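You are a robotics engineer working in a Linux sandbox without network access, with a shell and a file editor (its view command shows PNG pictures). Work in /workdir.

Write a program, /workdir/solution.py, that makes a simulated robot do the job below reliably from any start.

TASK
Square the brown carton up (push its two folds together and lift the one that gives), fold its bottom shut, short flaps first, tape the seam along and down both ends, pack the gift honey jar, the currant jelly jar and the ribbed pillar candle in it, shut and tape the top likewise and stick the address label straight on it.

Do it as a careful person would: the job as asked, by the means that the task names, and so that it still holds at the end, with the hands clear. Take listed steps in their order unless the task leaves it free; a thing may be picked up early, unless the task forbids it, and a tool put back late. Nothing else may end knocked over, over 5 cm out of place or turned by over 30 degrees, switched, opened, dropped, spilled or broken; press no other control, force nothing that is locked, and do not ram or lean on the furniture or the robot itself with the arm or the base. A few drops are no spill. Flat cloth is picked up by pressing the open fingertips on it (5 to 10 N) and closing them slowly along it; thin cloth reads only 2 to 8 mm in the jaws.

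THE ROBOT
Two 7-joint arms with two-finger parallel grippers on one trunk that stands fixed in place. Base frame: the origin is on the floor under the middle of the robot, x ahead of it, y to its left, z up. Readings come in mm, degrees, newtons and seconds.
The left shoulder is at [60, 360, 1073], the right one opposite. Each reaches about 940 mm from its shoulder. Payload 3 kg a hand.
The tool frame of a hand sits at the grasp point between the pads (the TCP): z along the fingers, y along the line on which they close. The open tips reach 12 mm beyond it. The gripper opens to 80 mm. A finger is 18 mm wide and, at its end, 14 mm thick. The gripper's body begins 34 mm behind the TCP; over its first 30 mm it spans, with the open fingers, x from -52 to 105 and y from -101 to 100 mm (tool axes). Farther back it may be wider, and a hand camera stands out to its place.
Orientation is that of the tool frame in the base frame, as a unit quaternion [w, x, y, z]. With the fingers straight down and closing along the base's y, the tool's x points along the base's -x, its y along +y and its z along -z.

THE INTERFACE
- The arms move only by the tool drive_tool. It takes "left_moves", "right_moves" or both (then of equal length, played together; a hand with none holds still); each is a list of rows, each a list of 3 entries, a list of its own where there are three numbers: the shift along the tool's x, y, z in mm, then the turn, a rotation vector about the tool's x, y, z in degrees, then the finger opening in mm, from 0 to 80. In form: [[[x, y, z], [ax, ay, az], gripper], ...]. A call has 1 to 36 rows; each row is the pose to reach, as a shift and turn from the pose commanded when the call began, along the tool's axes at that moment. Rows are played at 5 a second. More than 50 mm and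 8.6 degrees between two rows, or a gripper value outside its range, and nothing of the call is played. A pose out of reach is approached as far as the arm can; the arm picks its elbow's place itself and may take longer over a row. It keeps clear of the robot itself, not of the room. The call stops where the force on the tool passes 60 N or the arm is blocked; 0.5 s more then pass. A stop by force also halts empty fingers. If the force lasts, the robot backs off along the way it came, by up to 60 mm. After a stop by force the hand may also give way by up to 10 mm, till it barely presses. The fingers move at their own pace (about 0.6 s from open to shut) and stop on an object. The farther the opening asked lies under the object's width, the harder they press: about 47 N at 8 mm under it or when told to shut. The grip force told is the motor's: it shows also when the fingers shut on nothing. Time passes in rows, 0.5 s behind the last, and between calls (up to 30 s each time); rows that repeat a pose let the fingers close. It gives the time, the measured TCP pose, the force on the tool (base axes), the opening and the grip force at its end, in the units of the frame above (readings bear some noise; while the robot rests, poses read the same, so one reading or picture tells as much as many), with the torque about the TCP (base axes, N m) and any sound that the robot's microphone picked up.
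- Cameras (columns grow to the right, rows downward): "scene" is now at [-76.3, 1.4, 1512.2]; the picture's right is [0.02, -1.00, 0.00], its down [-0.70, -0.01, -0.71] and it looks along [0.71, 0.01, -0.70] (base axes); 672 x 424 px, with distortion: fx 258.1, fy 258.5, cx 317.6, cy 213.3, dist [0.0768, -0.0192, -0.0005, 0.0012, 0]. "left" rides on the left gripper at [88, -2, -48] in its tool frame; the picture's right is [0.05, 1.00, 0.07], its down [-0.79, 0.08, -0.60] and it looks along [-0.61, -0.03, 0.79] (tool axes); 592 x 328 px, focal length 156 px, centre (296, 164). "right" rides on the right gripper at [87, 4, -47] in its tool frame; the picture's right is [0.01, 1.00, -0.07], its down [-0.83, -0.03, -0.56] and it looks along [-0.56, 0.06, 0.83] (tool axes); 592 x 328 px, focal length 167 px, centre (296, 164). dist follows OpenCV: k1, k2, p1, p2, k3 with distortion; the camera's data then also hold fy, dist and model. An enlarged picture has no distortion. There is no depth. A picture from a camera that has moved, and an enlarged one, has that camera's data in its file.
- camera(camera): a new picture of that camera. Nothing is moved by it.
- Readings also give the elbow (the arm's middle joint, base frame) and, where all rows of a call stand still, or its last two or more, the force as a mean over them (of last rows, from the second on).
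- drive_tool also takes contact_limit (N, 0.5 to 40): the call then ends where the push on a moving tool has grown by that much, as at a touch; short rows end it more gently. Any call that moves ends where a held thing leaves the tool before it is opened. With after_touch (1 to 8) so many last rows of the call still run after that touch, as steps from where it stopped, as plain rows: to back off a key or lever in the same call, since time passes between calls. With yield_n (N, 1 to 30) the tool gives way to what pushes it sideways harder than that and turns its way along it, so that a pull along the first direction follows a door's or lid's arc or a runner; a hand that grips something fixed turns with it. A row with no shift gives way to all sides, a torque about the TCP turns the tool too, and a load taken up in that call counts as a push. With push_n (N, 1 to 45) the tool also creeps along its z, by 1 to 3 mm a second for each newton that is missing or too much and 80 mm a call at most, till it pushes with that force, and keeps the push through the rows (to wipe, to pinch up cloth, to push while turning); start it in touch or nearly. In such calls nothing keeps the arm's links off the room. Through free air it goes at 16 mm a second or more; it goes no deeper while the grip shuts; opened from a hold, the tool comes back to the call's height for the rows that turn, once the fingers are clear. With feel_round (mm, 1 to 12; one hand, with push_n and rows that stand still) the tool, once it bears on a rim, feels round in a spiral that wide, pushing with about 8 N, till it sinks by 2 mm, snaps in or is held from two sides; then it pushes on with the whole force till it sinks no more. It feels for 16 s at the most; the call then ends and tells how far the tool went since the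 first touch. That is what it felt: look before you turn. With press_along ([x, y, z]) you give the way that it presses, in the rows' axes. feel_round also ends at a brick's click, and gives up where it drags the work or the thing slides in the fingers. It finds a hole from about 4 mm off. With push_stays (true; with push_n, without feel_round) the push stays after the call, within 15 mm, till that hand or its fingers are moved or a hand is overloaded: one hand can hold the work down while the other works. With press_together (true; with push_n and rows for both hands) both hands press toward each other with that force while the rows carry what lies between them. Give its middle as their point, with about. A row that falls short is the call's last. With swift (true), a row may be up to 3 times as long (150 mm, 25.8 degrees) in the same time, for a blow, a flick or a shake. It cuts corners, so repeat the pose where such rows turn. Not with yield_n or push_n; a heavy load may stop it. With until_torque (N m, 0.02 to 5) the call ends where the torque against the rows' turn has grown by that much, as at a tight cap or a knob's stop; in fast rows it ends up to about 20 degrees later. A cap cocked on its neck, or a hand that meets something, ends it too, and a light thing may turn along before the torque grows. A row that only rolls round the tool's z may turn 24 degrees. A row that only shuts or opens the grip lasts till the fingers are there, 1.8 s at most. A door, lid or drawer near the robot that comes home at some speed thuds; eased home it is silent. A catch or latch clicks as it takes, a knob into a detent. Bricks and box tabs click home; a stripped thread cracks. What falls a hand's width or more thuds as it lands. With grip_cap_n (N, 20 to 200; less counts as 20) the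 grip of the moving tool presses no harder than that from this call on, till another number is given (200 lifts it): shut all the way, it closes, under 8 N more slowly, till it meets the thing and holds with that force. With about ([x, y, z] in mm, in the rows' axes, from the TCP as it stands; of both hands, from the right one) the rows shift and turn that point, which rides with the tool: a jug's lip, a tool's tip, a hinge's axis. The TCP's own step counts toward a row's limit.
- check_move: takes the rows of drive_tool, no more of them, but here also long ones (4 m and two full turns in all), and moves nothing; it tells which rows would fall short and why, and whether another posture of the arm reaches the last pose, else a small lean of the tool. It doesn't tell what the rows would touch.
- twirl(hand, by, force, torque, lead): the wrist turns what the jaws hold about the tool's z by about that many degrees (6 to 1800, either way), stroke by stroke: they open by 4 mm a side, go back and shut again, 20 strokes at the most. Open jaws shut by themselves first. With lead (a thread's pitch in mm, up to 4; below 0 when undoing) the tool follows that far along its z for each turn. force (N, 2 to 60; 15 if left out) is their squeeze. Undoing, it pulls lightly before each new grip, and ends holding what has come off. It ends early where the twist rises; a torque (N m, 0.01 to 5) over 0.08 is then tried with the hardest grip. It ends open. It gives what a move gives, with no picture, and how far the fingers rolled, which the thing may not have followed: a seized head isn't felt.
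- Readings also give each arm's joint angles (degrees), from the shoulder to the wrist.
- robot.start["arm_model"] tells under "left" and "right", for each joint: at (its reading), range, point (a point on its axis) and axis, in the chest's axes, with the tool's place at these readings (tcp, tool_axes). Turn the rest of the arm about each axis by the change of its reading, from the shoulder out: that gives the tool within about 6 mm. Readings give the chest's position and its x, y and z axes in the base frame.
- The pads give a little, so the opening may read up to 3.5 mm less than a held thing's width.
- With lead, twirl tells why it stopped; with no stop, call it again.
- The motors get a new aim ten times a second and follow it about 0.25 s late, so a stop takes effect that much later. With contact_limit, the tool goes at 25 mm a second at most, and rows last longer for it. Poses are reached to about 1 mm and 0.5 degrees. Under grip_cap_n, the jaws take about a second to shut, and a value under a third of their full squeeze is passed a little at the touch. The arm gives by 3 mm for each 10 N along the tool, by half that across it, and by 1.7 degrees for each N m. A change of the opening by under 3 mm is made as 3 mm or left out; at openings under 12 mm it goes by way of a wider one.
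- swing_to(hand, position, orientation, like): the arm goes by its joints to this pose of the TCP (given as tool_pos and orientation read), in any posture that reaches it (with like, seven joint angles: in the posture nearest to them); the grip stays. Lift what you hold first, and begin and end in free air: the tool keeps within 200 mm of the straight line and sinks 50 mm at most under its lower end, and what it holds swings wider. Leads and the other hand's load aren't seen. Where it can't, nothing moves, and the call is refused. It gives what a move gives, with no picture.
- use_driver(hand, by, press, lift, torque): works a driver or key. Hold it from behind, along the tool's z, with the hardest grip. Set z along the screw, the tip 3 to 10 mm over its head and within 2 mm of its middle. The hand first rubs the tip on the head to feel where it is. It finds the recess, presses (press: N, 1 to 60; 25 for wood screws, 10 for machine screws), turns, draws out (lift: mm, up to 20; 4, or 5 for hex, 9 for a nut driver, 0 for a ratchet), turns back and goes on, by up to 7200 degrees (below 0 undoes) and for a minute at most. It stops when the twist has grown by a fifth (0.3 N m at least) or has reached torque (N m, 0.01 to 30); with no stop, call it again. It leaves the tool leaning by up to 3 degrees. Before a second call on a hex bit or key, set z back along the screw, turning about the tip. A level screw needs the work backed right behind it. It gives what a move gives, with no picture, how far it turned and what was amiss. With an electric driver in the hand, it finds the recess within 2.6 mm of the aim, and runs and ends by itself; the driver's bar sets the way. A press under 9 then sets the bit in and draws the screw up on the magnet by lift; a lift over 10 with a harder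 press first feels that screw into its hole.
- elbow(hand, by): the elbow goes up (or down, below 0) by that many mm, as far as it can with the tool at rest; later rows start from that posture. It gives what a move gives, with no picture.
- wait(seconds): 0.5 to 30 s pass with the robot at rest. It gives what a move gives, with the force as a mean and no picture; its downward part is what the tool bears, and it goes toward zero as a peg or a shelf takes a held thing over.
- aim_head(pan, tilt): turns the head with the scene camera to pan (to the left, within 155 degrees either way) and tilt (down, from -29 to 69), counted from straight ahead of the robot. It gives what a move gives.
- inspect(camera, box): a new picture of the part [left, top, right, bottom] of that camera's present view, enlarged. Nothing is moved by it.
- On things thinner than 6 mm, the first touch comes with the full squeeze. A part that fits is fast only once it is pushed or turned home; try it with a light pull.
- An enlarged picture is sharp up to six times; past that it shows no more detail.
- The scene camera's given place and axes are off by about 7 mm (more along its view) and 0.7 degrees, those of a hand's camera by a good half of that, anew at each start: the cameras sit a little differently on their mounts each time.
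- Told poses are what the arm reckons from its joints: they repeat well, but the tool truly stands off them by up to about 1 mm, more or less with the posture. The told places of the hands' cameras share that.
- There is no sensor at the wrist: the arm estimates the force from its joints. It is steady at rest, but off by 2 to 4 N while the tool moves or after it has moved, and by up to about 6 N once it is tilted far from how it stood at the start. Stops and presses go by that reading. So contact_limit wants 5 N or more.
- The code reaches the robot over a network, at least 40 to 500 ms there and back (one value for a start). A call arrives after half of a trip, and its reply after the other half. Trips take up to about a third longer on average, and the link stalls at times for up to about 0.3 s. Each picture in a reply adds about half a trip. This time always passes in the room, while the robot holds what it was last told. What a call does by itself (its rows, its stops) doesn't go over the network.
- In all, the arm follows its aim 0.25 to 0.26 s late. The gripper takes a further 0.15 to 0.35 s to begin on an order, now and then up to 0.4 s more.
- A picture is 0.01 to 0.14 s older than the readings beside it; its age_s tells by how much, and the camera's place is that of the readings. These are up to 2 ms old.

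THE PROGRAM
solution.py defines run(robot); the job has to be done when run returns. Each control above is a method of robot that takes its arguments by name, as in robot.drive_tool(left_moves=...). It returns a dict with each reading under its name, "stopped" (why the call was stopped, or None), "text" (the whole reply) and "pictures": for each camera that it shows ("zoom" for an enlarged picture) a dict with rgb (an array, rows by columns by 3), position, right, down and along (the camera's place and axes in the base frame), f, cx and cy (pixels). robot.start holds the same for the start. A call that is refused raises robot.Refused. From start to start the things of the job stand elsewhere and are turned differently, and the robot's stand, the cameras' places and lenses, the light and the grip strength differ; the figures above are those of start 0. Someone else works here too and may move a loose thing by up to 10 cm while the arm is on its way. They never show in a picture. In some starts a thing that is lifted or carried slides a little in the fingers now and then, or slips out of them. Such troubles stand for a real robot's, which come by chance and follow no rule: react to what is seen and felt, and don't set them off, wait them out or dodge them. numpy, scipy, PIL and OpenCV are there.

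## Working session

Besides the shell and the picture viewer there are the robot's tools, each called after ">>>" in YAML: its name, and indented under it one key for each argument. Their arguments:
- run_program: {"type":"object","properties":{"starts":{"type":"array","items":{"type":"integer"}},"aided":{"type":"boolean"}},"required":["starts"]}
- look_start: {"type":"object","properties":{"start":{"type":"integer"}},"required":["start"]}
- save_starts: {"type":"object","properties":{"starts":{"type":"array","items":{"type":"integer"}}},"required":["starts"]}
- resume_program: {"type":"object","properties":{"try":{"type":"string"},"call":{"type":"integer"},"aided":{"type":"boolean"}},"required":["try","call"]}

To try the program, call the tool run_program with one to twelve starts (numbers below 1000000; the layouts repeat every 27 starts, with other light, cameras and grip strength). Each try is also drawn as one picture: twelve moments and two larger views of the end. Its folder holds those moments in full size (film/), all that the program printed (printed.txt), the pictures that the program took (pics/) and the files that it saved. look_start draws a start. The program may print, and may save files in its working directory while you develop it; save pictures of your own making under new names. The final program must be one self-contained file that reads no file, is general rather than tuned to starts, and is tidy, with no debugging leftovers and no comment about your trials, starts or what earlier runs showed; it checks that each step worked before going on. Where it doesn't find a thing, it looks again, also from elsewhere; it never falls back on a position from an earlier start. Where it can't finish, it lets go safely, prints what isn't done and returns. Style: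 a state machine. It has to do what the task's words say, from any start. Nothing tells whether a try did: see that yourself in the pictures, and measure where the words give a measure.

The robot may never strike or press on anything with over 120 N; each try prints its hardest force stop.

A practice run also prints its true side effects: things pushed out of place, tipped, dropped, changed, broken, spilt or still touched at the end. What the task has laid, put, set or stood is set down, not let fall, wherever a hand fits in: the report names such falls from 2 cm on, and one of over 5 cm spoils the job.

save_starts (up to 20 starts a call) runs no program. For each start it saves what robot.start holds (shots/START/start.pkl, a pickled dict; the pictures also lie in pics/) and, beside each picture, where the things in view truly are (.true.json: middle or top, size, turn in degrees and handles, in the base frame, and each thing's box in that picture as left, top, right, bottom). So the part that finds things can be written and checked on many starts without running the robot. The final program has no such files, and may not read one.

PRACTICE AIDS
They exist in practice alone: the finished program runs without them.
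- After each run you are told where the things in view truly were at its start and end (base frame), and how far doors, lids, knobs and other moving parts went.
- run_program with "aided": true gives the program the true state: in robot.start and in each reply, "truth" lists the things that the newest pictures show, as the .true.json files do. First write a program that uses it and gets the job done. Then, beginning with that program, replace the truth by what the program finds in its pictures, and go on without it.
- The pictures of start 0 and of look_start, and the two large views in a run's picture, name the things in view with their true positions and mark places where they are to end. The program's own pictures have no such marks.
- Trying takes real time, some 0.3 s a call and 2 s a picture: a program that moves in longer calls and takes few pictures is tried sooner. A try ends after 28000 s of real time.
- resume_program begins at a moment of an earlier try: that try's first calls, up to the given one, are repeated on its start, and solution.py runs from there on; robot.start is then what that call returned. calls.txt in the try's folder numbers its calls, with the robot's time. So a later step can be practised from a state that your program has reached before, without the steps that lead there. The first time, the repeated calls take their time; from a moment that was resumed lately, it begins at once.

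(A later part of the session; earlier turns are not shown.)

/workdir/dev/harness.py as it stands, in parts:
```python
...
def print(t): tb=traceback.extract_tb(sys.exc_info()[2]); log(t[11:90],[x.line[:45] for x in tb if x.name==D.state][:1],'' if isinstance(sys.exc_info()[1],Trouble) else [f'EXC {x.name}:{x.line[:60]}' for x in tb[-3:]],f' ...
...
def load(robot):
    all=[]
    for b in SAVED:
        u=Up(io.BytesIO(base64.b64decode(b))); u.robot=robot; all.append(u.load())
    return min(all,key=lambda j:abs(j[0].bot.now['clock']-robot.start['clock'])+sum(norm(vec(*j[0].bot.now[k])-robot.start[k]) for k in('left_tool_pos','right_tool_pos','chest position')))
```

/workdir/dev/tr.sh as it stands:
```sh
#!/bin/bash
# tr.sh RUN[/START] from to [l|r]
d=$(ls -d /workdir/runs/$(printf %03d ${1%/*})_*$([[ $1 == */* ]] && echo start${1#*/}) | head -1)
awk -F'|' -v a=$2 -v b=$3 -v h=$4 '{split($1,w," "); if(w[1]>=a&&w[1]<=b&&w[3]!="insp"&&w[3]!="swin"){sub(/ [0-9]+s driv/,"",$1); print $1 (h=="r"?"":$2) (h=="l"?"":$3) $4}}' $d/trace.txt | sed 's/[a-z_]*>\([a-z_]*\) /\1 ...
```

View /tmp/m.png

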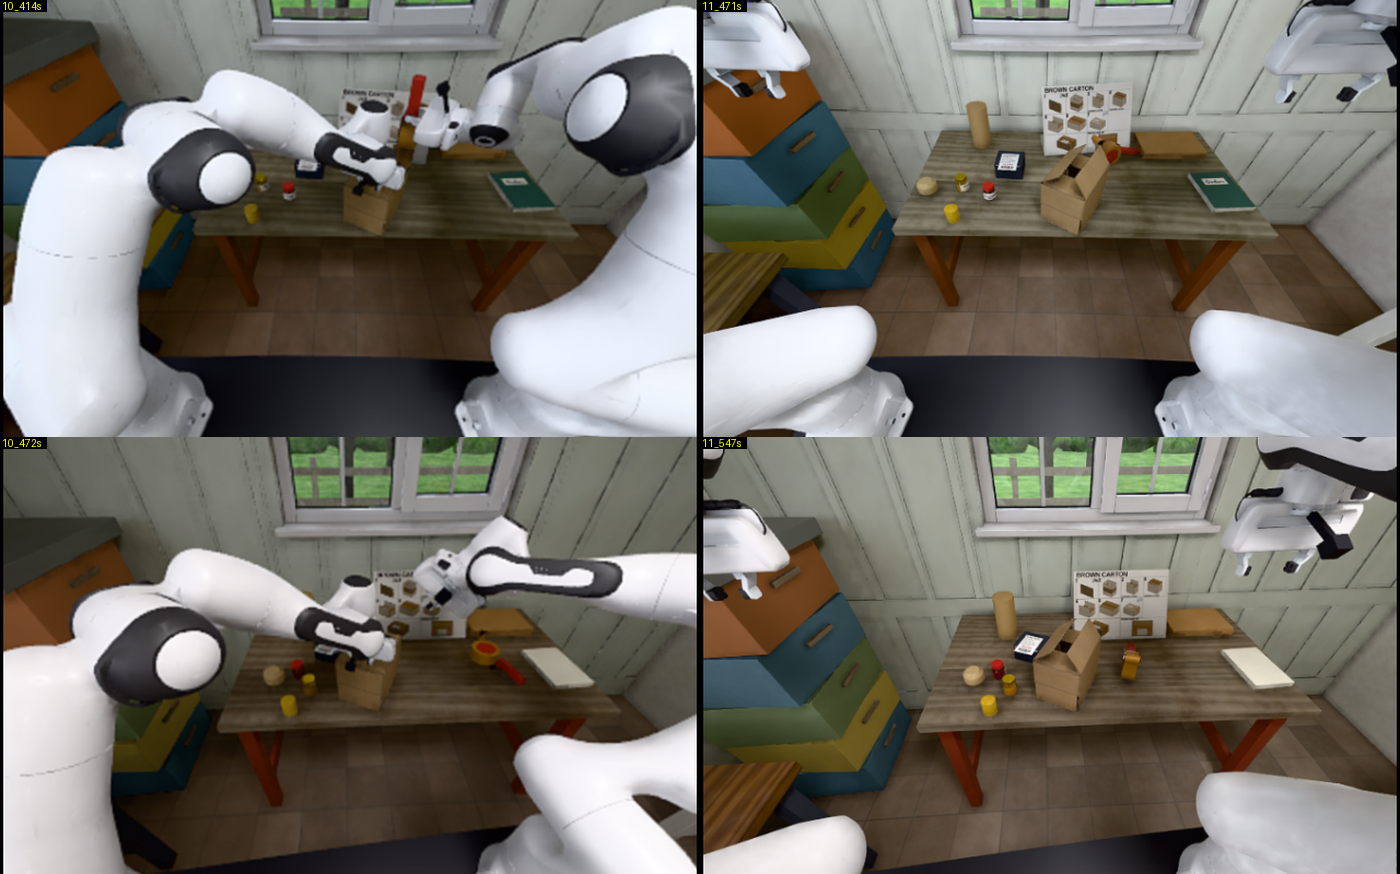

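```bash
cd /workdir/runs; for d in 090_* 094_* 104_* 108_* 109_* 110_* 124_*; do grep -hE 'held thing left|slid far' $d/log.txt | grep -E '^ \[|slid far' | cut -c1-62 | sed "s/^/${d} /" | tr '\n' ' '; grep -qE 'held thing left|slid far' $d/log.txt && echo " -> $(grep -c 'label on lid' $d/log.txt)"; done; cd ../dev; cat src/55_tape.py
```

```text
094_start84  [41] carry:15 l 597,12,811 F-0,1,-2 g41 STOP  row 3 (left han  -> 0
094_start85  [71] carry:16 l 647,35,892 F1,-1,-1 g20 STOP  row 4 (left han  -> 1
094_start89  [481] carry:15 r 654,78,821 F0,-0,-3 g41 STOP  row 3 (right h  -> 1
094_start93  [348] carry:16 l 781,77,937 F3,-0,-2 g23 STOP  row 5 (left ha  -> 0
094_start98  [377] carry:16 r 643,-142,923 F-0,-1,-1 g26 STOP  row 4 (righ  -> 1
104_start109  [72] carry:15 l 700,41,815 F2,-1,-0 g31 STOP  row 3 (left han  -> 1
104_start114  [417] carry:15 r 640,96,818 F-0,-0,-2 g41 STOP  row 3 (right   -> 1
104_start137  [72] carry:16 l 700,-32,916 F-0,1,-2 g32 heard: thud STOP  ro  -> 0
108_start137  [43] carry:15 l 701,3,821 F0,-0,-1 g37 STOP  row 3 (left hand 108_start137  [562] return_gun:16 r 632,-658,893 F-0,-1,-1 g11 STOP  row 9   -> 0
108_start178  [241] fetch_gun:16 r 651,-685,863 F-1,0,-0 g0 STOP  row 5 (ri 108_start178  [276] fetch_gun:17 r 640,-371,1053 F0,1,1 g0 heard: thud STOP  -> 0
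109_start174  [345] carry:16 r 610,133,906 F-1,2,0 g0 STOP  row 4 (right ha 109_start174  [402] carry:15 r 658,75,819 F-1,3,-1 g37 STOP  row 3 (right h  -> 1
109_start196  [486] fetch_gun:16 r 620,-376,1008 F-2,-0,-0 g0 heard: thud S  -> 0
109_start206  [494] fetch_gun:15 r 793,-518,880 F-0,-2,2 g0 STOP  row 7 (ri  -> 1
110_start197  [379] carry:16 r 613,-159,874 F0,0,-0 g29 STOP  row 2 (right   -> 1
110_start199  [346] reach:2 r 560,-244,875 F6,2,1 g0 STOP  row 16 (right ha  -> 1
124_start196  [72] carry:16 l 720,-27,915 F1,-0,1 g32 STOP  row 5 (left han 124_start196  [521] fetch_gun:17 r 698,-629,926 F0,0,-1 g0 heard: thud STOP  -> 1
124_start198  [190] climb:4 r 852,-220,1046 F-0,-3,-3 g0 heard: thud STOP    -> 0
124_start204 tape: the gun has slid far out of the jaws ['require(run.slid   -> 1
124_start207  [149] fetch_gun:17 r 770,-500,836 F-2,-0,1 g0 STOP  row 4 (ri  -> 1
124_start218  [233] bear:6 l 604,-95,944 F-0,2,5 g36 STOP  row 1 (right han  -> 0
124_start221  [44] carry:16 l 655,20,899 F0,0,2 g33 STOP  row 4 (left hand)  -> 1


# ---------------------------------------------------------------- the tape gun
# Its axes: x from the handle to the roller, y toward the roll, z up as it lies.

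ROLLER = vec(139, -54, 0)
ROLLER_RADIUS = 12.0
GUN_GRASP = vec(-42, -18, 0)
GUN_TO_TOOL = np.diag([-1.0, 1.0, -1.0])
GUN_BALLS = np.array([[*GUN_TO_TOOL @ (vec(x, y, 0) - GUN_GRASP), radius]
                      for x, y, radius in ((-135, -18, 22), (-95, -18, 22), (37, 8, 58), (105, -35, 35))])
GUN_HALF_THICKNESS = 28.0
GOOD_LEAN = 32.0
TAPE_DOWN = 43.0
AT_WALL = HALF_LENGTH + ROLLER_RADIUS
UP_WALL, OVER_LID, DOWN_WALL = 0.0, 6.0, 88.0


def gun_pose(roller, travel, pitch, wind=0.0, slid=0.0):
    """The right hand that holds the gun's roller at a point, its handle pitched ahead from upright.

    The wrist is rolled on by wind; slid is how far the handle has come out of the jaws.
    """
    x = -Z * cos(pitch) - travel * sin(pitch)
    y = -travel * cos(pitch) + Z * sin(pitch)
    gun = np.column_stack([x, y, np.cross(x, y)])
    return Pose(roller + gun @ (GUN_GRASP - ROLLER - X * slid), gun @ GUN_TO_TOOL @ turn(Z, wind), 0)


def brace_pose(box, kind):
    """The left hand pressing on the far long flap, clear of the gun's way."""
    point = box.at(-20, 56, LID)
    if kind == 0:
        return Pose.touching(point, axes(leaning(box.v, 28), x=box.v), (FINGER_HALF_WIDTH, 0, FINGER_END), 50)
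    return pusher(point, box.v, 30, kind, 40)


def tape_script(box, grasp, fork, kind):
    """The gun is taken at grasp, run from the far end wall over the lid to the near one, and laid back.

    In a weak grip it sags as it is lifted; pressing its side against the carton's trues it up again.
    """
    def gun(along, up, pitch=OVER_LID, across=0.0, wind=0.0):
        return gun_pose(box.at(along, across, LID + up), -box.u, pitch, wind)

    brace, lifted, beside = brace_pose(box, kind), grasp.up(150), -HALF_WIDTH - GUN_HALF_THICKNESS
    aside, drawn_in = gun(50, 60, across=-230), Pose(vec(600, -560, lifted.p[2] + 50), GUN_TO_TOOL, 0)
    return {"approach": [(fork, lifted.jaws(64)), (None, grasp.up(45).jaws(64))],
            "reach": rights([grasp.jaws(64)]),
            "lift": rights([grasp.up(40), lifted]),
            "bring": rights([drawn_in, aside, gun(40, -50, across=-220)]),
            "true up": rights([gun(40, -50, across=beside + 2)]),
            "rise": rights([gun(40, -50, across=beside - 10), gun(50, 70, across=beside - 10)]),
            "start": rights([gun(AT_WALL + 20, -TAPE_DOWN, UP_WALL, wind=30), gun(AT_WALL, 30, UP_WALL), gun(70, 12)]),
            "change": lefts([fork.up(45), fork.up(60).by(box.v * 90), brace.up(45), brace]),
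            "finish": rights([gun(0, 12), *(gun(-AT_WALL - 10, 14, pitch) for pitch in (OVER_LID, 33, 60, DOWN_WALL)),
                              gun(-AT_WALL, -TAPE_DOWN, DOWN_WALL), gun(-AT_WALL - 25, -TAPE_DOWN, 30)]),
            "back": rights([gun(-AT_WALL - 25, 60, 30), gun(-60, 70, 20, -130), aside, drawn_in, lifted]),
            "lay": rights([grasp.up(15)])}


def return_script(gun, home, lean, roll, side, way):
    """The right hand lifts a stray gun lightly by its butt, so that it dangles, and lays it down at home.

    The hand leans back from the roller by lean and sideways by roll; side picks where its camera is, and way
    how it turns. Half a turn more, made between two good leans, brings an overturned gun onto its proper side.
    """
    def hand(gun, along, up, yaw, tilt):
        point = gun.at(along, GUN_HANDLE[1], GUN_HANDLE[2] + up)
        return Pose.touching(point, tilt @ axes(-Z, x=heading(yaw)), 3 * Z, 0)

    flips = gun.corner != home.corner and lean >= GOOD_LEAN
    home = home if flips else replace(home, corner=gun.corner)
    yaw, spin = gun.yaw + 180 * side, (home.yaw - gun.yaw + 180 * flips) % 360 - 360 * way
    grasp = hand(gun, GUN_BUTT + 22, 0, yaw, turn(gun.u, roll) @ turn(gun.v, -lean))
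    before = grasp.by(-grasp.R[:, 2] * 45).jaws(66)
    midway = Pose(vec(600, -560, gun.c[2] + 480), axes(-Z, x=heading(yaw + spin / 2)), 0)
    laying = [hand(home, along, up, yaw + spin, turn(home.v, -GOOD_LEAN)) for along, up in
              [(30, 320), *((30 - 286 * cos(a), 286 * sin(a)) for a in (90, 80, 70, 60, 45)), (GUN_BUTT, 60),
               (GUN_BUTT + 7, -1)]]
    return {"approach": rights([before.up(120), before]),
            "reach": rights([grasp.jaws(66)]),
            "lift": rights([grasp.up(20), grasp.up(290)]),
            "carry": rights([grasp.up(450).toward(midway, 0.3), midway, laying[0]]),
            "lay": rights(laying[1:]),
            "leave": rights([laying[-1].by(Z * 80 - home.u * 40).jaws(40)])}


def peek_script(box, lean):
    """The right hand holds its camera beyond the far end wall."""
    peek = Pose(box.at(125, 0, LID + 32), axes(leaning(box.u, lean), x=box.u), 80)
    return {"peek": rights([peek.by(Z * 60 - box.u * 40), peek])}


class TapeRun:
    """One pass of the gun's roller up the far end wall, along the seam and down the near end wall.

    Places are those of the roller's axle: along u from the carton's middle, and up from its lid.
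    """
    FAR_PUSH, LID_PUSH, NEAR_PUSH, HOLD = 6.5, 11.0, 8.5, 27.0

    def __init__(self, bot, box):
        self.bot, self.box = bot, box
        self.slid = self.wind = self.along = 0.0
        self.sink = 2.0
        self.tare = np.zeros(3)
        self.unwinds = False

    def go(self, *places, across=0.0, step=10):
        """Takes the roller through places (along, up, pitch)."""
        poses = [gun_pose(self.box.at(along, across, LID + up), -self.box.u, pitch, self.wind, self.slid)
                 for along, up, pitch in places]
        self.bot.go("right", *poses, step=step, angle=5, hold=2)
        self.unwinds |= "heard: rip" in self.bot.now["text"]

    def missing(self, push, outward):
        return push - (self.bot.force("right") - self.tare) @ outward

    def feel(self, by, what):
        """Moves the roller till it touches and tells how far. The stop ends the left hand's push, so renews that."""
        start, holding = self.bot.pose("right").p, self.bot.aim["left"]
        require(self.bot.touch("right", by), f"the gun's roller does not find {what}")
        self.bot.go("left", holding, step=3, hold=2)
        self.bot.bear("left", self.HOLD)
        return norm(self.bot.pose("right").p - start)

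    def land(self, along, across, up):
        """Feels for the lid from above, which tells how far the gun has slid out of the jaws."""
        self.along = along
        self.go((along, up, OVER_LID), across=across, step=20)
        self.tare, depth = self.bot.force("right"), 0
        for _ in range(4):
            farther = self.feel(-Z * (up + 20 - depth), "the lid")
            depth += farther
            if farther < 1.5 or self.missing(2.5, Z) < 0:
                break
        self.slid += up - ROLLER_RADIUS - depth

    def climb(self):
        """The wrist's roll presses the roller on the far wall. That prises weak jaws apart, so it goes by torque."""
        bot = self.bot
        self.go((self.along, 40, OVER_LID), across=-60)
        self.go((AT_WALL + 15, 40, UP_WALL), (AT_WALL + 15, -TAPE_DOWN, UP_WALL), step=25)
        self.go((AT_WALL + 8, -TAPE_DOWN, UP_WALL))
        tare, width = bot.torque("right"), bot.gap("right")
        wanted = self.FAR_PUSH * (ROLLER[0] - GUN_GRASP[0]) / 1000
        self.wind = 2.2 * wanted
        for up in np.linspace(-TAPE_DOWN, 0, 3, endpoint=False):
            while True:
                self.go((AT_WALL, up, UP_WALL), step=6)
                missing = wanted - (tare - bot.torque("right")) @ self.box.v
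                prised = bot.gap("right") > width + 1
                if missing < 0.2 or self.wind > 26:
                    break
                require(prised or self.wind < 12, "the gun's roller does not find the far wall")
                self.wind += 7 if prised else max(1, 2 * missing)
        self.go((AT_WALL, 0, UP_WALL), step=6)
        self.wind = 0.0
        self.go((AT_WALL, 0, UP_WALL), (AT_WALL + 8, 0, UP_WALL), (AT_WALL + 5, 30, UP_WALL))
        require(self.unwinds, "no tape is heard to come off the roll")

    def roll_to(self, end):
        for self.along in (self.along, *np.linspace(self.along, end, math.ceil((self.along - end) / 35) + 1)):
            self.go((self.along, ROLLER_RADIUS - self.sink, OVER_LID))
            self.sink += np.clip(0.18 * self.missing(self.LID_PUSH, Z), -3, 3)

    def descend(self):
        """The gun points at the near wall, so that the push runs along its handle."""
        self.go((-HALF_LENGTH + 2, ROLLER_RADIUS - self.sink, OVER_LID), (-AT_WALL - 4, 18, OVER_LID))
        self.go(*((-AT_WALL - 10, 14, pitch) for pitch in np.linspace(OVER_LID, DOWN_WALL, 7)[1:]),
                (-AT_WALL - 16, -16, DOWN_WALL), (-AT_WALL - 11, -16, DOWN_WALL))
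        self.tare = self.bot.force("right")
        self.along = self.feel(self.box.u * 30, "the near wall") - AT_WALL - 11 + 2
        for up in (-16, *np.linspace(-16, -TAPE_DOWN, 4)):
            self.go((self.along, up, DOWN_WALL), step=6)
            self.along += np.clip(0.25 * self.missing(self.NEAR_PUSH, -self.box.u), -2, 3)

    def cut(self):
        """Tips the handle up till the blade is heard to part the tape."""
        for pitch in (76, 64, 54, *range(46, 19, -5)):
            self.go((self.along, -TAPE_DOWN, pitch))
            if "snap" in self.bot.now["text"]:
                break
            self.along += np.clip(0.8 * self.missing(5, -self.box.u), -3, 4)
        self.go((-AT_WALL - 25, -TAPE_DOWN, pitch))
```

```bash
cd /workdir/dev; grep -n "GUN\|gun" src/35_things.py src/40_vision.py src/45_eyes.py src/50_scripts.py src/58_room.py src/10_base.py | cut -c1-170; grep -n "^def \|^class \|    def " src/10_base.py src/20_arm.py src/30_bot.py src/35_things.py src/40_vision.py src/45_eyes.py src/50_scripts.py src/58_room.py | sed 's/src\///; s/ *def / /' | cut -c1-130
```

```text
src/35_things.py:68:GUN_HUB, GUN_RED, GUN_HANDLE, GUN_BUTT = (37, 8, 53), (37, 35, 53), (-88, -18, 29), -152.0
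src/40_vision.py:143:def gun_marks(corner):
src/40_vision.py:144:    """Points of the tape gun that show from above, in groups of one colour. Overturned, its plate hides a part."""
src/40_vision.py:146:        return is_red, np.array(list(product(np.linspace(GUN_BUTT + 6, front, 4), (-25, -11), heights)))
src/40_vision.py:150:        return [(is_red, GUN_HUB + 32 * spokes), (is_not_red, GUN_HUB + 43 * spokes), handle(-35, (16, 42))]
src/40_vision.py:152:    return [(is_red, GUN_HUB + 32 * spokes), (is_orange, GUN_HUB + 43 * spokes), handle(-85, (8, 32)), (is_pale, plate)]
src/40_vision.py:155:def match_gun(view, places, yaws, corners, least):
src/40_vision.py:156:    """The gun that fits the colours of a picture best, when its point GUN_RED lies at one of the places."""
src/40_vision.py:157:    def shares(gun):
src/40_vision.py:158:        frame = np.array([gun.u, heading(gun.yaw + gun.corner), Z])
src/40_vision.py:159:        for test, marks in gun_marks(gun.corner):
src/40_vision.py:160:            pixels = view.pixel(places[:, None] + (marks - GUN_RED) @ frame)
src/40_vision.py:163:    require(len(places), "the tape gun is not to be seen")
src/40_vision.py:167:    guns = [Box(np.zeros(3), wrap(yaw), corner) for yaw, corner in product(yaws, corners)]
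src/40_vision.py:168:    scores = np.array([np.prod(list(shares(gun)), 0) for gun in guns])
src/40_vision.py:169:    require(scores.max() > least, "the tape gun is not to be seen")
src/40_vision.py:171:    return replace(guns[best], c=places[place] - guns[best].at(*GUN_RED))
src/45_eyes.py:171:    def gun(self, edge):
src/45_eyes.py:172:        """The tape gun; u runs from the handle to the roller. Overturned, it is mirrored: its corner is -90."""
src/45_eyes.py:173:        places = grid(BENCH + vec(0, -290, self.table + GUN_RED[2]), (270, 450), 5)
src/45_eyes.py:174:        rough = self.gun_in(self.overview(), places[(places - edge.c) @ edge.u > 0])
src/45_eyes.py:175:        return self.gun_close(self.look(rough.at(-35, 0, 40), 140), rough)
src/45_eyes.py:177:    def gun_near(self, gun, camera):
src/45_eyes.py:178:        view = self.look(gun.at(-35, 0, 40), 200, camera)
src/45_eyes.py:179:        return self.gun_close(view, self.gun_in(view, grid(gun.at(*GUN_RED), 180, 5)))
src/45_eyes.py:181:    def gun_in(self, view, places):
src/45_eyes.py:183:        return match_gun(view, places, range(0, 360, 4), (90, -90), 0.15)
src/45_eyes.py:185:    def gun_close(self, view, rough):
src/45_eyes.py:186:        places = grid(rough.at(*GUN_RED), 12, 0.8).reshape(-1, 3)
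src/45_eyes.py:187:        return match_gun(view, places, rough.yaw + np.arange(-7, 7.1, 0.5), [rough.corner], 0.5)
src/58_room.py:53:    """Finds room for the work between the table's edge, the label's feeder, the tape gun and the string."""
src/58_room.py:55:    def __init__(self, edge, label, gun, ball):
src/58_room.py:60:        self.fixtures = np.array(feeder + [[*gun.at(along, across, 54), radius] for along, across, radius in parts])
10_base.py:23:class Trouble(Exception):
10_base.py:27: require(condition, complaint):
10_base.py:34: vec(*values):
10_base.py:38: norm(v):
10_base.py:42: unit(v):
10_base.py:46: sin(angle):
10_base.py:50: cos(angle):
10_base.py:54: heading(angle):
10_base.py:59: azimuth(v):
10_base.py:63: wrap(angle, period=360):
10_base.py:67: turn(axis, angle):
10_base.py:71: turn_between(a, b):
10_base.py:76: axes(z, x=None, y=None):
10_base.py:85: leaning(toward, angle):
10_base.py:91:class Pose:
10_base.py:98: touching(point, R, spot, gap):
10_base.py:102: by(self, shift):
10_base.py:105: up(self, height):
10_base.py:108: jaws(self, gap):
10_base.py:111: toward(self, other, share):
10_base.py:115: steps_to(self, other, length, angle):
20_arm.py:16: clearance(a, b):
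20_arm.py:22:class Arm:
20_arm.py:25: __init__(self, model, chest, chest_axes):
20_arm.py:36: forward(self, q):
20_arm.py:48: solve(self, q, pose, rounds=3):
20_arm.py:61: postures(self, pose, near):
20_arm.py:67: balls(self, q):
20_arm.py:79: follow(self, q, path, floor, laden=False):
30_bot.py:10:class Plan:
30_bot.py:18:class Bot:
30_bot.py:21: __init__(self, robot):
30_bot.py:33: call(self, name, **arguments):
30_bot.py:41: pose(self, hand):
30_bot.py:46: gap(self, hand):
30_bot.py:49: force(self, hand):
30_bot.py:52: torque(self, hand):
30_bot.py:55: joints(self, hand):
30_bot.py:58: settle(self, hand):
30_bot.py:62: move(self, step=40.0, angle=7.5, hold=0, **arguments):
30_bot.py:81: _turned_far(self, hand, poses):
30_bot.py:84: _play(self, rows, options):
30_bot.py:104: go(self, hand, *path, **options):
30_bot.py:107: both(self, pairs, **options):
30_bot.py:116: gently(self, pairs, limit=26):
30_bot.py:121: reach(self, pairs, limit=9, leeway=4):
30_bot.py:127: shift(self, hand, by, **options):
30_bot.py:130: jaws(self, hand, gap, **options):
30_bot.py:133: touch(self, hand, by, limit=5):
30_bot.py:137: bear(self, hand, push):
30_bot.py:146: aloft(self, hand, pose):
30_bot.py:154: plan(self, choices, staying=(), loads=None):
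30_bot.py:185: can_follow(self, scripts, staying=(), loads=None):
30_bot.py:188: _candidates(self, hand, path, stays, load):
30_bot.py:206: swing(self, hand, pose, posture, detours=3):
30_bot.py:221: begin(self, scripts, staying=(), loads=None):
30_bot.py:231: park(self, *hands):
35_things.py:20:class Box:
35_things.py:27: u(self):
35_things.py:31: v(self):
35_things.py:34: at(self, along=0.0, across=0.0, up=0.0):
35_things.py:37: holds(self, point):
35_things.py:40: out(self, side):
35_things.py:44: on_flap(self, side, angle, reach, face=CARD, aside=0.0):
35_things.py:55:class Good:
40_vision.py:5:class View:
40_vision.py:8: __init__(self, picture, mount):
40_vision.py:16: logs(self):
40_vision.py:21: edges(self):
40_vision.py:23: slope(angle):
40_vision.py:31: pixel(self, points):
40_vision.py:35: shows(self, points):
40_vision.py:39: at_pixels(self, pixels):
40_vision.py:43: colour(self, points):
40_vision.py:46: onto(self, points, height):
40_vision.py:52: grid(middle, half, step):
40_vision.py:58: ring(angles):
40_vision.py:62: contrast(a, b, faint=0.08):
40_vision.py:68: hue(colour):
40_vision.py:74: is_red(colour):
40_vision.py:78: is_not_red(colour):
40_vision.py:82: is_yellow(colour):
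40_vision.py:86: is_orange(colour):
40_vision.py:90: is_pale(colour):
40_vision.py:98: broad(mask, radius):
40_vision.py:104: patches(mask, points, least):
40_vision.py:111: rectangle(points):
40_vision.py:117: finger_pixels(view, pose, doubt):
40_vision.py:119: marks(side, spots):
40_vision.py:126: match(side, shifts):
40_vision.py:143: gun_marks(corner):
40_vision.py:145: handle(front, heights):
40_vision.py:155: match_gun(view, places, yaws, corners, least):
40_vision.py:157: shares(gun):
40_vision.py:174: round_tops(view, places, radius, coloured, least):
40_vision.py:176: around(radius, down=0, every=1):
40_vision.py:197: has_neck(view, top):
40_vision.py:204: light_oblongs(view, points, level, step):
40_vision.py:213: lightness_beside(view, label, wider):
40_vision.py:219: shows_tape(view, box, spots):
40_vision.py:221: orange(across):
40_vision.py:229: slabs(box, upper, lower):
40_vision.py:242: lying_slabs(box):
40_vision.py:258: edge_marks(parts):
40_vision.py:263: hidden(points, eye, parts, balls):
40_vision.py:276: fit_slabs(view, shape, guess, doubt, balls):
40_vision.py:308: support(view, marks, parts, balls, shifts):
40_vision.py:317: good_outline(good, middle, axis, eye):
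40_vision.py:331: search_slabs(view, shape, guess, balls):
40_vision.py:333: tried(yaw):
45_eyes.py:11:class Eyes:
45_eyes.py:14: __init__(self, bot):
45_eyes.py:23: look(self, middle, half, camera=None, height=0.0):
45_eyes.py:37: seek(self, hand, finder, *arguments):
45_eyes.py:49: overview(self):
45_eyes.py:52: sight_fingers(self, camera, hand):
45_eyes.py:57: calibrate(self, camera, sightings):
45_eyes.py:59: misses(mount):
45_eyes.py:64: faults(mount, trust):
45_eyes.py:74: arm_balls(self):
45_eyes.py:77: flat_carton(self):
45_eyes.py:79: tried(yaw):
45_eyes.py:89: fitted(self, view, shape, guesses, doubt):
45_eyes.py:100: lying_carton(self, guess, doubt=(10, 10, 2, 0.1), other_corners=()):
45_eyes.py:101: box(figures):
45_eyes.py:109: upright_carton(self, guess, likely):
45_eyes.py:111: box(figures):
45_eyes.py:123: is_shut(self, box):
45_eyes.py:130: seam_is_taped(self, box):
45_eyes.py:134: end_is_taped(self, box, end, camera):
45_eyes.py:138: table_edge(self, flat):
45_eyes.py:140: change(edge, height):
45_eyes.py:154: label(self):
45_eyes.py:164: label_near(self, rough, camera=None):
45_eyes.py:171: gun(self, edge):
45_eyes.py:177: gun_near(self, gun, camera):
45_eyes.py:181: gun_in(self, view, places):
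45_eyes.py:185: gun_close(self, view, rough):
45_eyes.py:189: string_ball(self, middle):
45_eyes.py:202: likenesses(self, view, good, middle, half, least):
45_eyes.py:204: tops(around, half, step, least):
45_eyes.py:209: good(self, good, middle, half):
45_eyes.py:217: good_near(self, good, middle, half, others, camera=None):
45_eyes.py:225: dropped_good(self, good, place, others):
45_eyes.py:227: tried(axis):
45_eyes.py:246: bare_places(self, view, edge, start, goods):
50_scripts.py:6: lanes(script):
50_scripts.py:17: lefts(poses):
50_scripts.py:21: rights(poses):
50_scripts.py:25: only(hand, poses):
50_scripts.py:29: alighting(pose):
50_scripts.py:34: pusher(point, out, lean, side, gap=80.0, pitch=0.0):
50_scripts.py:44: square_script(flat, lying):
50_scripts.py:49: stop(box, ahead, tilt):
50_scripts.py:53: hook(box, along, height, tilt):
50_scripts.py:56: opening(angle):
50_scripts.py:64: over(angle, height):
50_scripts.py:81: stand_script(lying, upright, slant):
50_scripts.py:87: raised(share):
50_scripts.py:101: drag_script(hand, found, goal, wall, angle, side):
50_scripts.py:103: pinch(box):
50_scripts.py:113: spread_script(found, box, for_packing):
50_scripts.py:119: pinch(box):
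50_scripts.py:122: right(angle):
50_scripts.py:126: left(angle):
50_scripts.py:129: near(angle):
50_scripts.py:150: short_flaps_script(found, box, first, flared, furthest):
50_scripts.py:159: pinch(box):
50_scripts.py:164: push(hand, angle, reach, gap=80, lean=12):
50_scripts.py:168: behind(hand):
50_scripts.py:171: tip(hand):
50_scripts.py:174: crease(hand):
50_scripts.py:177: off(hand):
50_scripts.py:180: pair(of_first, of_second):
50_scripts.py:198: fork_pose(box, angle, gap, lift=0.0):
50_scripts.py:204: long_flaps_script(box, flaps, sides, pitch):
50_scripts.py:209: scooping(wall, side, aside, pitch, spread):
50_scripts.py:214: pose(angle, reach, gap, corner=0.0):
50_scripts.py:240: flip_script(box, goal, dips, kind):
50_scripts.py:245: facing(share):
50_scripts.py:255: rolled(share):
50_scripts.py:261: tipped(angle):
50_scripts.py:279: carry_script(hand, start, goal, spin, lift):
50_scripts.py:291: righting_script(hand, good, fallen, lean, yaw):
50_scripts.py:306: cradle_script(hand, good, fallen, goal, side):
50_scripts.py:315: nudged(flat, wall, offset, travel):
50_scripts.py:322: flat_edge(flat, wall, offset):
50_scripts.py:327: nudge_script(flat, wall, offset, travel):
50_scripts.py:329: fingers(travel, gap=0.0):
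50_scripts.py:341: showing_script(aside):
50_scripts.py:343: showing(*place):
58_room.py:10: stretch(hand, point):
58_room.py:14: outreach(hand, point):
58_room.py:20: hand_balls(script):
58_room.py:29: card_balls(*shapes):
58_room.py:33: room(balls, posts):
58_room.py:40: goods_posts(places):
58_room.py:45:class Opening:
58_room.py:52:class Layout:
58_room.py:55: __init__(self, edge, label, gun, ball):
58_room.py:65: inside(self, point):
58_room.py:68: _work_spot(self):
58_room.py:76: cost(shift):
58_room.py:86: _lying_places(self, flat):
58_room.py:94: openings(self, flat):
58_room.py:113: _can_nudge(self, flat, wall, offset):
```

```bash
cd /workdir/dev; cat > t.py <<'EOF'
import pickle,glob,sys
for d in ('124_start198','124_start218','124_start196','124_start207','109_start196','109_start206','108_start178'):
    last=None
    for f in sorted(glob.glob(f'../runs/{d}/see_*.pkl')):
        T=pickle.load(open(f,'rb'))['truth']
        if 'red tape gun' in T:
            t=T['red tape gun']; s=(t['centre'],t['yaw'],t['tilt'])
            if s!=last: print(d,f.split('/')[-1],s)
            last=s
print(t)
EOF
python t.py; ./tr.sh 124/198 178 192 r | cut -c1-170; ./tr.sh 124/218 228 234 r | cut -c1-170; ls ../runs/124_start218/pics | tail -12 | tr '\n' ' '
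```

```text
124_start198 see_0069_lying_carton_.pkl ([791.0, -439.0, 759.0], 8.0, 0)
124_start218 see_0116_lying_carton_.pkl ([748.0, -644.0, 778.0], 11.0, 0)
124_start218 see_0244_gun_.pkl ([740.0, -381.0, 799.0], 158.0, 90)
124_start196 see_0165_lying_carton_.pkl ([716.0, -586.0, 777.0], 40.0, 0)
124_start207 see_0040_lying_carton_.pkl ([784.0, -457.0, 768.0], 49.0, 0)
124_start207 see_0156_gun_.pkl ([784.0, -459.0, 768.0], 49.0, 0)
124_start207 see_0309_good_near_hon.pkl ([783.0, -460.0, 768.0], 49.0, 0)
109_start196 see_0116_lying_carton_.pkl ([716.0, -586.0, 777.0], 40.0, 0)
109_start196 see_0495_gun_.pkl ([651.0, -580.0, 776.0], 128.0, 176)
109_start206 see_0117_lying_carton_.pkl ([812.0, -475.0, 767.0], 37.0, 0)
109_start206 see_0368_good_near_hon.pkl ([814.0, -476.0, 767.0], 37.0, 0)
109_start206 see_0516_gun_.pkl ([803.0, -487.0, 767.0], 38.0, 0)
108_start178 see_0115_lying_carton_.pkl ([690.0, -666.0, 777.0], 10.0, 0)
{'name': 'red tape gun', 'centre': [690.0, -666.0, 777.0], 'size': [307.0, 125.0, 58.0], 'yaw': 10.0, 'tilt': 0, 'foot_top_z': [748.0, 806.0], 'handles': [[601.0, -699.0, 777.0]]}
178 fetch_gun lift r* 752,-461,908 F0,-2,-6 T0.1,0.4,0 g22.1/48 
179 fetch_gun bring r* 642,-362,1044 F-1,-2,-8 T0.4,0,-0.1 g22.1/48 
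180 bear r 642,-362,1044 F-1,-2,-8 T0.4,0,-0.1 g22.1/48 
181 bear r 642,-362,1044 F-1,-2,-8 T0.4,0,-0.1 g22.1/48 
182 tape true up r* 694,-264,1044 F-4,-3,-9 T0,-0.1,-0.4 g22.1/48 
183 tape rise r* 697,-278,1164 F0,0,-9 T0.4,-0.1,-0.3 g22.1/48 
184 land r* 725,-225,1164 F-2,-1,-9 T0.3,-0.1,-0.2 g22.1/48 
185 tape>land>touch r* 726,-224,1105 F0,-2,-4 T0.4,-0.1,-0.2 g22.1/48 TOUCH
186 tape>feel r 725,-224,1105 F0,-2,-6 T0.3,-0.1,-0.2 g22.1/47 
187 tape>land>touch r* 726,-224,1105 F0,-1,-5 T0.5,-0.1,-0.2 g22.1/48 TOUCH
188 tape>feel r 726,-224,1105 F0,0,-8 T0.5,-0.3,-0.2 g22.1/48 
189 climb r* 726,-225,1132 F-1,-2,-9 T0.3,-0.2,-0.3 g22.1/48 
190 climb r* 852,-220,1046 F0,-3,-3 T0.2,0,-0.1 g0/37 heard: thud stopped in row 12 (right hand): the held thing left the tool; the commanded pose is now the measured one
191 427s wait goes_well r 852,-220,1046 F0,-3,-3 T0.2,0,-0.1 g0/37 
192 back_off>goes_well>jaws r* 852,-220,1047 F0,-3,-3 T0.2,0,-0.1 g16.0/0 
228 fetch_gun approach r* 711,-668,822 F0,1,1 T0,0.2,0.1 g63.8/0 
229 reach reach r* 712,-668,778 F0,0,1 T0,0.2,0.2 g63.8/0 
230 jaws r* 711,-668,778 F-2,0,3 T0.2,0.2,0.2 g22.1/38 
231 fetch_gun lift r* 711,-668,928 F0,0,-4 T-0.2,0.3,0.1 g22.1/38 
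232 fetch_gun bring r* 623,-349,1065 F-1,3,-1 T0.2,-0.2,-0.2 g24.6/0 heard: thud
233 bear r 623,-349,1063 F0,4,0 T0.1,-0.1,-0.1 g0/26 stopped in row 1 (right hand): the held thing left the tool; the commanded pose is now the measured one STOP
234 506s wait goes_well r 623,-349,1063 F0,4,0 T0.1,-0.1,-0.1 g0/26 
291_zoom.json 291_zoom.png 294_zoom.json 294_zoom.png 299_zoom.json 299_zoom.png 301_zoom.json 301_zoom.png 306_scene.json 306_scene.png 307_zoom.json 307_zoom.png 
```

```bash
cd /workdir/dev; python mont.py -c 2 -w 700 ../runs/124_start218/pics/{299,301,307}_zoom.png ../runs/124_start198/pics/{259,262,269}_zoom.png; sed -n 11,50p src/45_eyes.py; sed -n 1,10p src/45_eyes.py; sed -n 140,172p src/40_vision.py; sed -n 171,188p src/45_eyes.py
```

```text
/workdir/runs/124_start220 (1400, 1317) ['299_zoom.png', '301_zoom.png', '307_zoom.png', '259_zoom.png', '262_zoom.png', '269_zoom.png']
class Eyes:
    """Finds the things of the job. Each finder raises Trouble where it does not see its thing."""

    def __init__(self, bot):
        self.bot = bot
        self.camera = "scene"
        self.lenses = dict(bot.now["pictures"])
        self.mounts = {camera: np.zeros(6) for camera in self.lenses}
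        self.held_at = {hand: bot.pose(hand) for hand in HANDS}
        self.table = 750.0
        self.fit = 0.0

    def look(self, middle, half, camera=None, height=0.0):
        """An enlarged picture of the room around a point."""
        camera = camera or self.camera
        corners = middle + np.array(list(product((-1, 1), repeat=3))) * (*np.broadcast_to(half, 2), height)
        if camera in HANDS:
            now, then = self.bot.pose(camera), self.held_at[camera]
            corners = then.p + (corners - now.p) @ now.R @ then.R.T
        lens = View(self.lenses[camera], self.mounts[camera])
        pixels = np.clip(lens.pixel(corners), 0, lens.size)
        extent = lens.size * np.clip(((np.ptp(pixels, axis=0) + 8) / lens.size).max(), 1 / 6, 1)
        low = np.clip((pixels.min(0) + pixels.max(0) - extent) / 2, 0, lens.size - extent)
        reply = self.bot.call("inspect", camera=camera, box=[int(edge) for edge in (*low, *(low + extent))])
        return View(reply["pictures"]["zoom"], self.mounts[camera])

    def seek(self, hand, finder, *arguments):
        """Runs a finder with the head camera and, where that fails, with the camera of a hand held over the table."""
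        with suppress(Trouble):
            return finder(*arguments)
        self.bot.go(hand, replace(PARKED[hand], p=LOOKOUTS[hand] + Z * self.table), hold=2)
        self.camera = hand
        try:
            return finder(*arguments)
        finally:
            self.camera = "scene"
            self.bot.go(hand, PARKED[hand])

    def overview(self):
        return self.look(BENCH + Z * self.table, BENCH_HALF)


# ---------------------------------------------------------------- finding things

BENCH, BENCH_HALF = vec(720, -170, 0), (270, 720)
TABLE_TOP = 32.0
MOUNT_DOUBT = vec(0.7, 0.7, 0.7, 6, 6, 9)
LOOKOUTS = {"left": vec(520, 150, 400), "right": vec(520, -330, 400)}


    return sightings


def gun_marks(corner):
    """Points of the tape gun that show from above, in groups of one colour. Overturned, its plate hides a part."""
    def handle(front, heights):
        return is_red, np.array(list(product(np.linspace(GUN_BUTT + 6, front, 4), (-25, -11), heights)))

    if corner > 0:
        spokes = ring(range(0, 360, 20))
        return [(is_red, GUN_HUB + 32 * spokes), (is_not_red, GUN_HUB + 43 * spokes), handle(-35, (16, 42))]
    spokes, plate = ring(range(50, 131, 10)), np.array(list(product((-28, 5, 30, 55), (20, -24), [57])))
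    return [(is_red, GUN_HUB + 32 * spokes), (is_orange, GUN_HUB + 43 * spokes), handle(-85, (8, 32)), (is_pale, plate)]


def match_gun(view, places, yaws, corners, least):
    """The gun that fits the colours of a picture best, when its point GUN_RED lies at one of the places."""
    def shares(gun):
        frame = np.array([gun.u, heading(gun.yaw + gun.corner), Z])
        for test, marks in gun_marks(gun.corner):
            pixels = view.pixel(places[:, None] + (marks - GUN_RED) @ frame)
            yield ndimage.map_coordinates(masks[test], pixels.T[::-1], order=1).mean(0)

    require(len(places), "the tape gun is not to be seen")
    blur = 1.5 * view.focal / norm(places.mean(0) - view.eye)
    masks = {test: ndimage.gaussian_filter(np.float32(test(view.logs)), blur)
             for test in (is_red, is_not_red, is_orange, is_pale)}
    guns = [Box(np.zeros(3), wrap(yaw), corner) for yaw, corner in product(yaws, corners)]
    scores = np.array([np.prod(list(shares(gun)), 0) for gun in guns])
    require(scores.max() > least, "the tape gun is not to be seen")
    best, place = np.unravel_index(scores.argmax(), scores.shape)
    return replace(guns[best], c=places[place] - guns[best].at(*GUN_RED))

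    def gun(self, edge):
        """The tape gun; u runs from the handle to the roller. Overturned, it is mirrored: its corner is -90."""
        places = grid(BENCH + vec(0, -290, self.table + GUN_RED[2]), (270, 450), 5)
        rough = self.gun_in(self.overview(), places[(places - edge.c) @ edge.u > 0])
        return self.gun_close(self.look(rough.at(-35, 0, 40), 140), rough)

    def gun_near(self, gun, camera):
        view = self.look(gun.at(-35, 0, 40), 200, camera)
        return self.gun_close(view, self.gun_in(view, grid(gun.at(*GUN_RED), 180, 5)))

    def gun_in(self, view, places):
        places = places[is_red(view.colour(places)) & view.shows(places)]
        return match_gun(view, places, range(0, 360, 4), (90, -90), 0.15)

    def gun_close(self, view, rough):
        places = grid(rough.at(*GUN_RED), 12, 0.8).reshape(-1, 3)
        return match_gun(view, places, rough.yaw + np.arange(-7, 7.1, 0.5), [rough.corner], 0.5)
```

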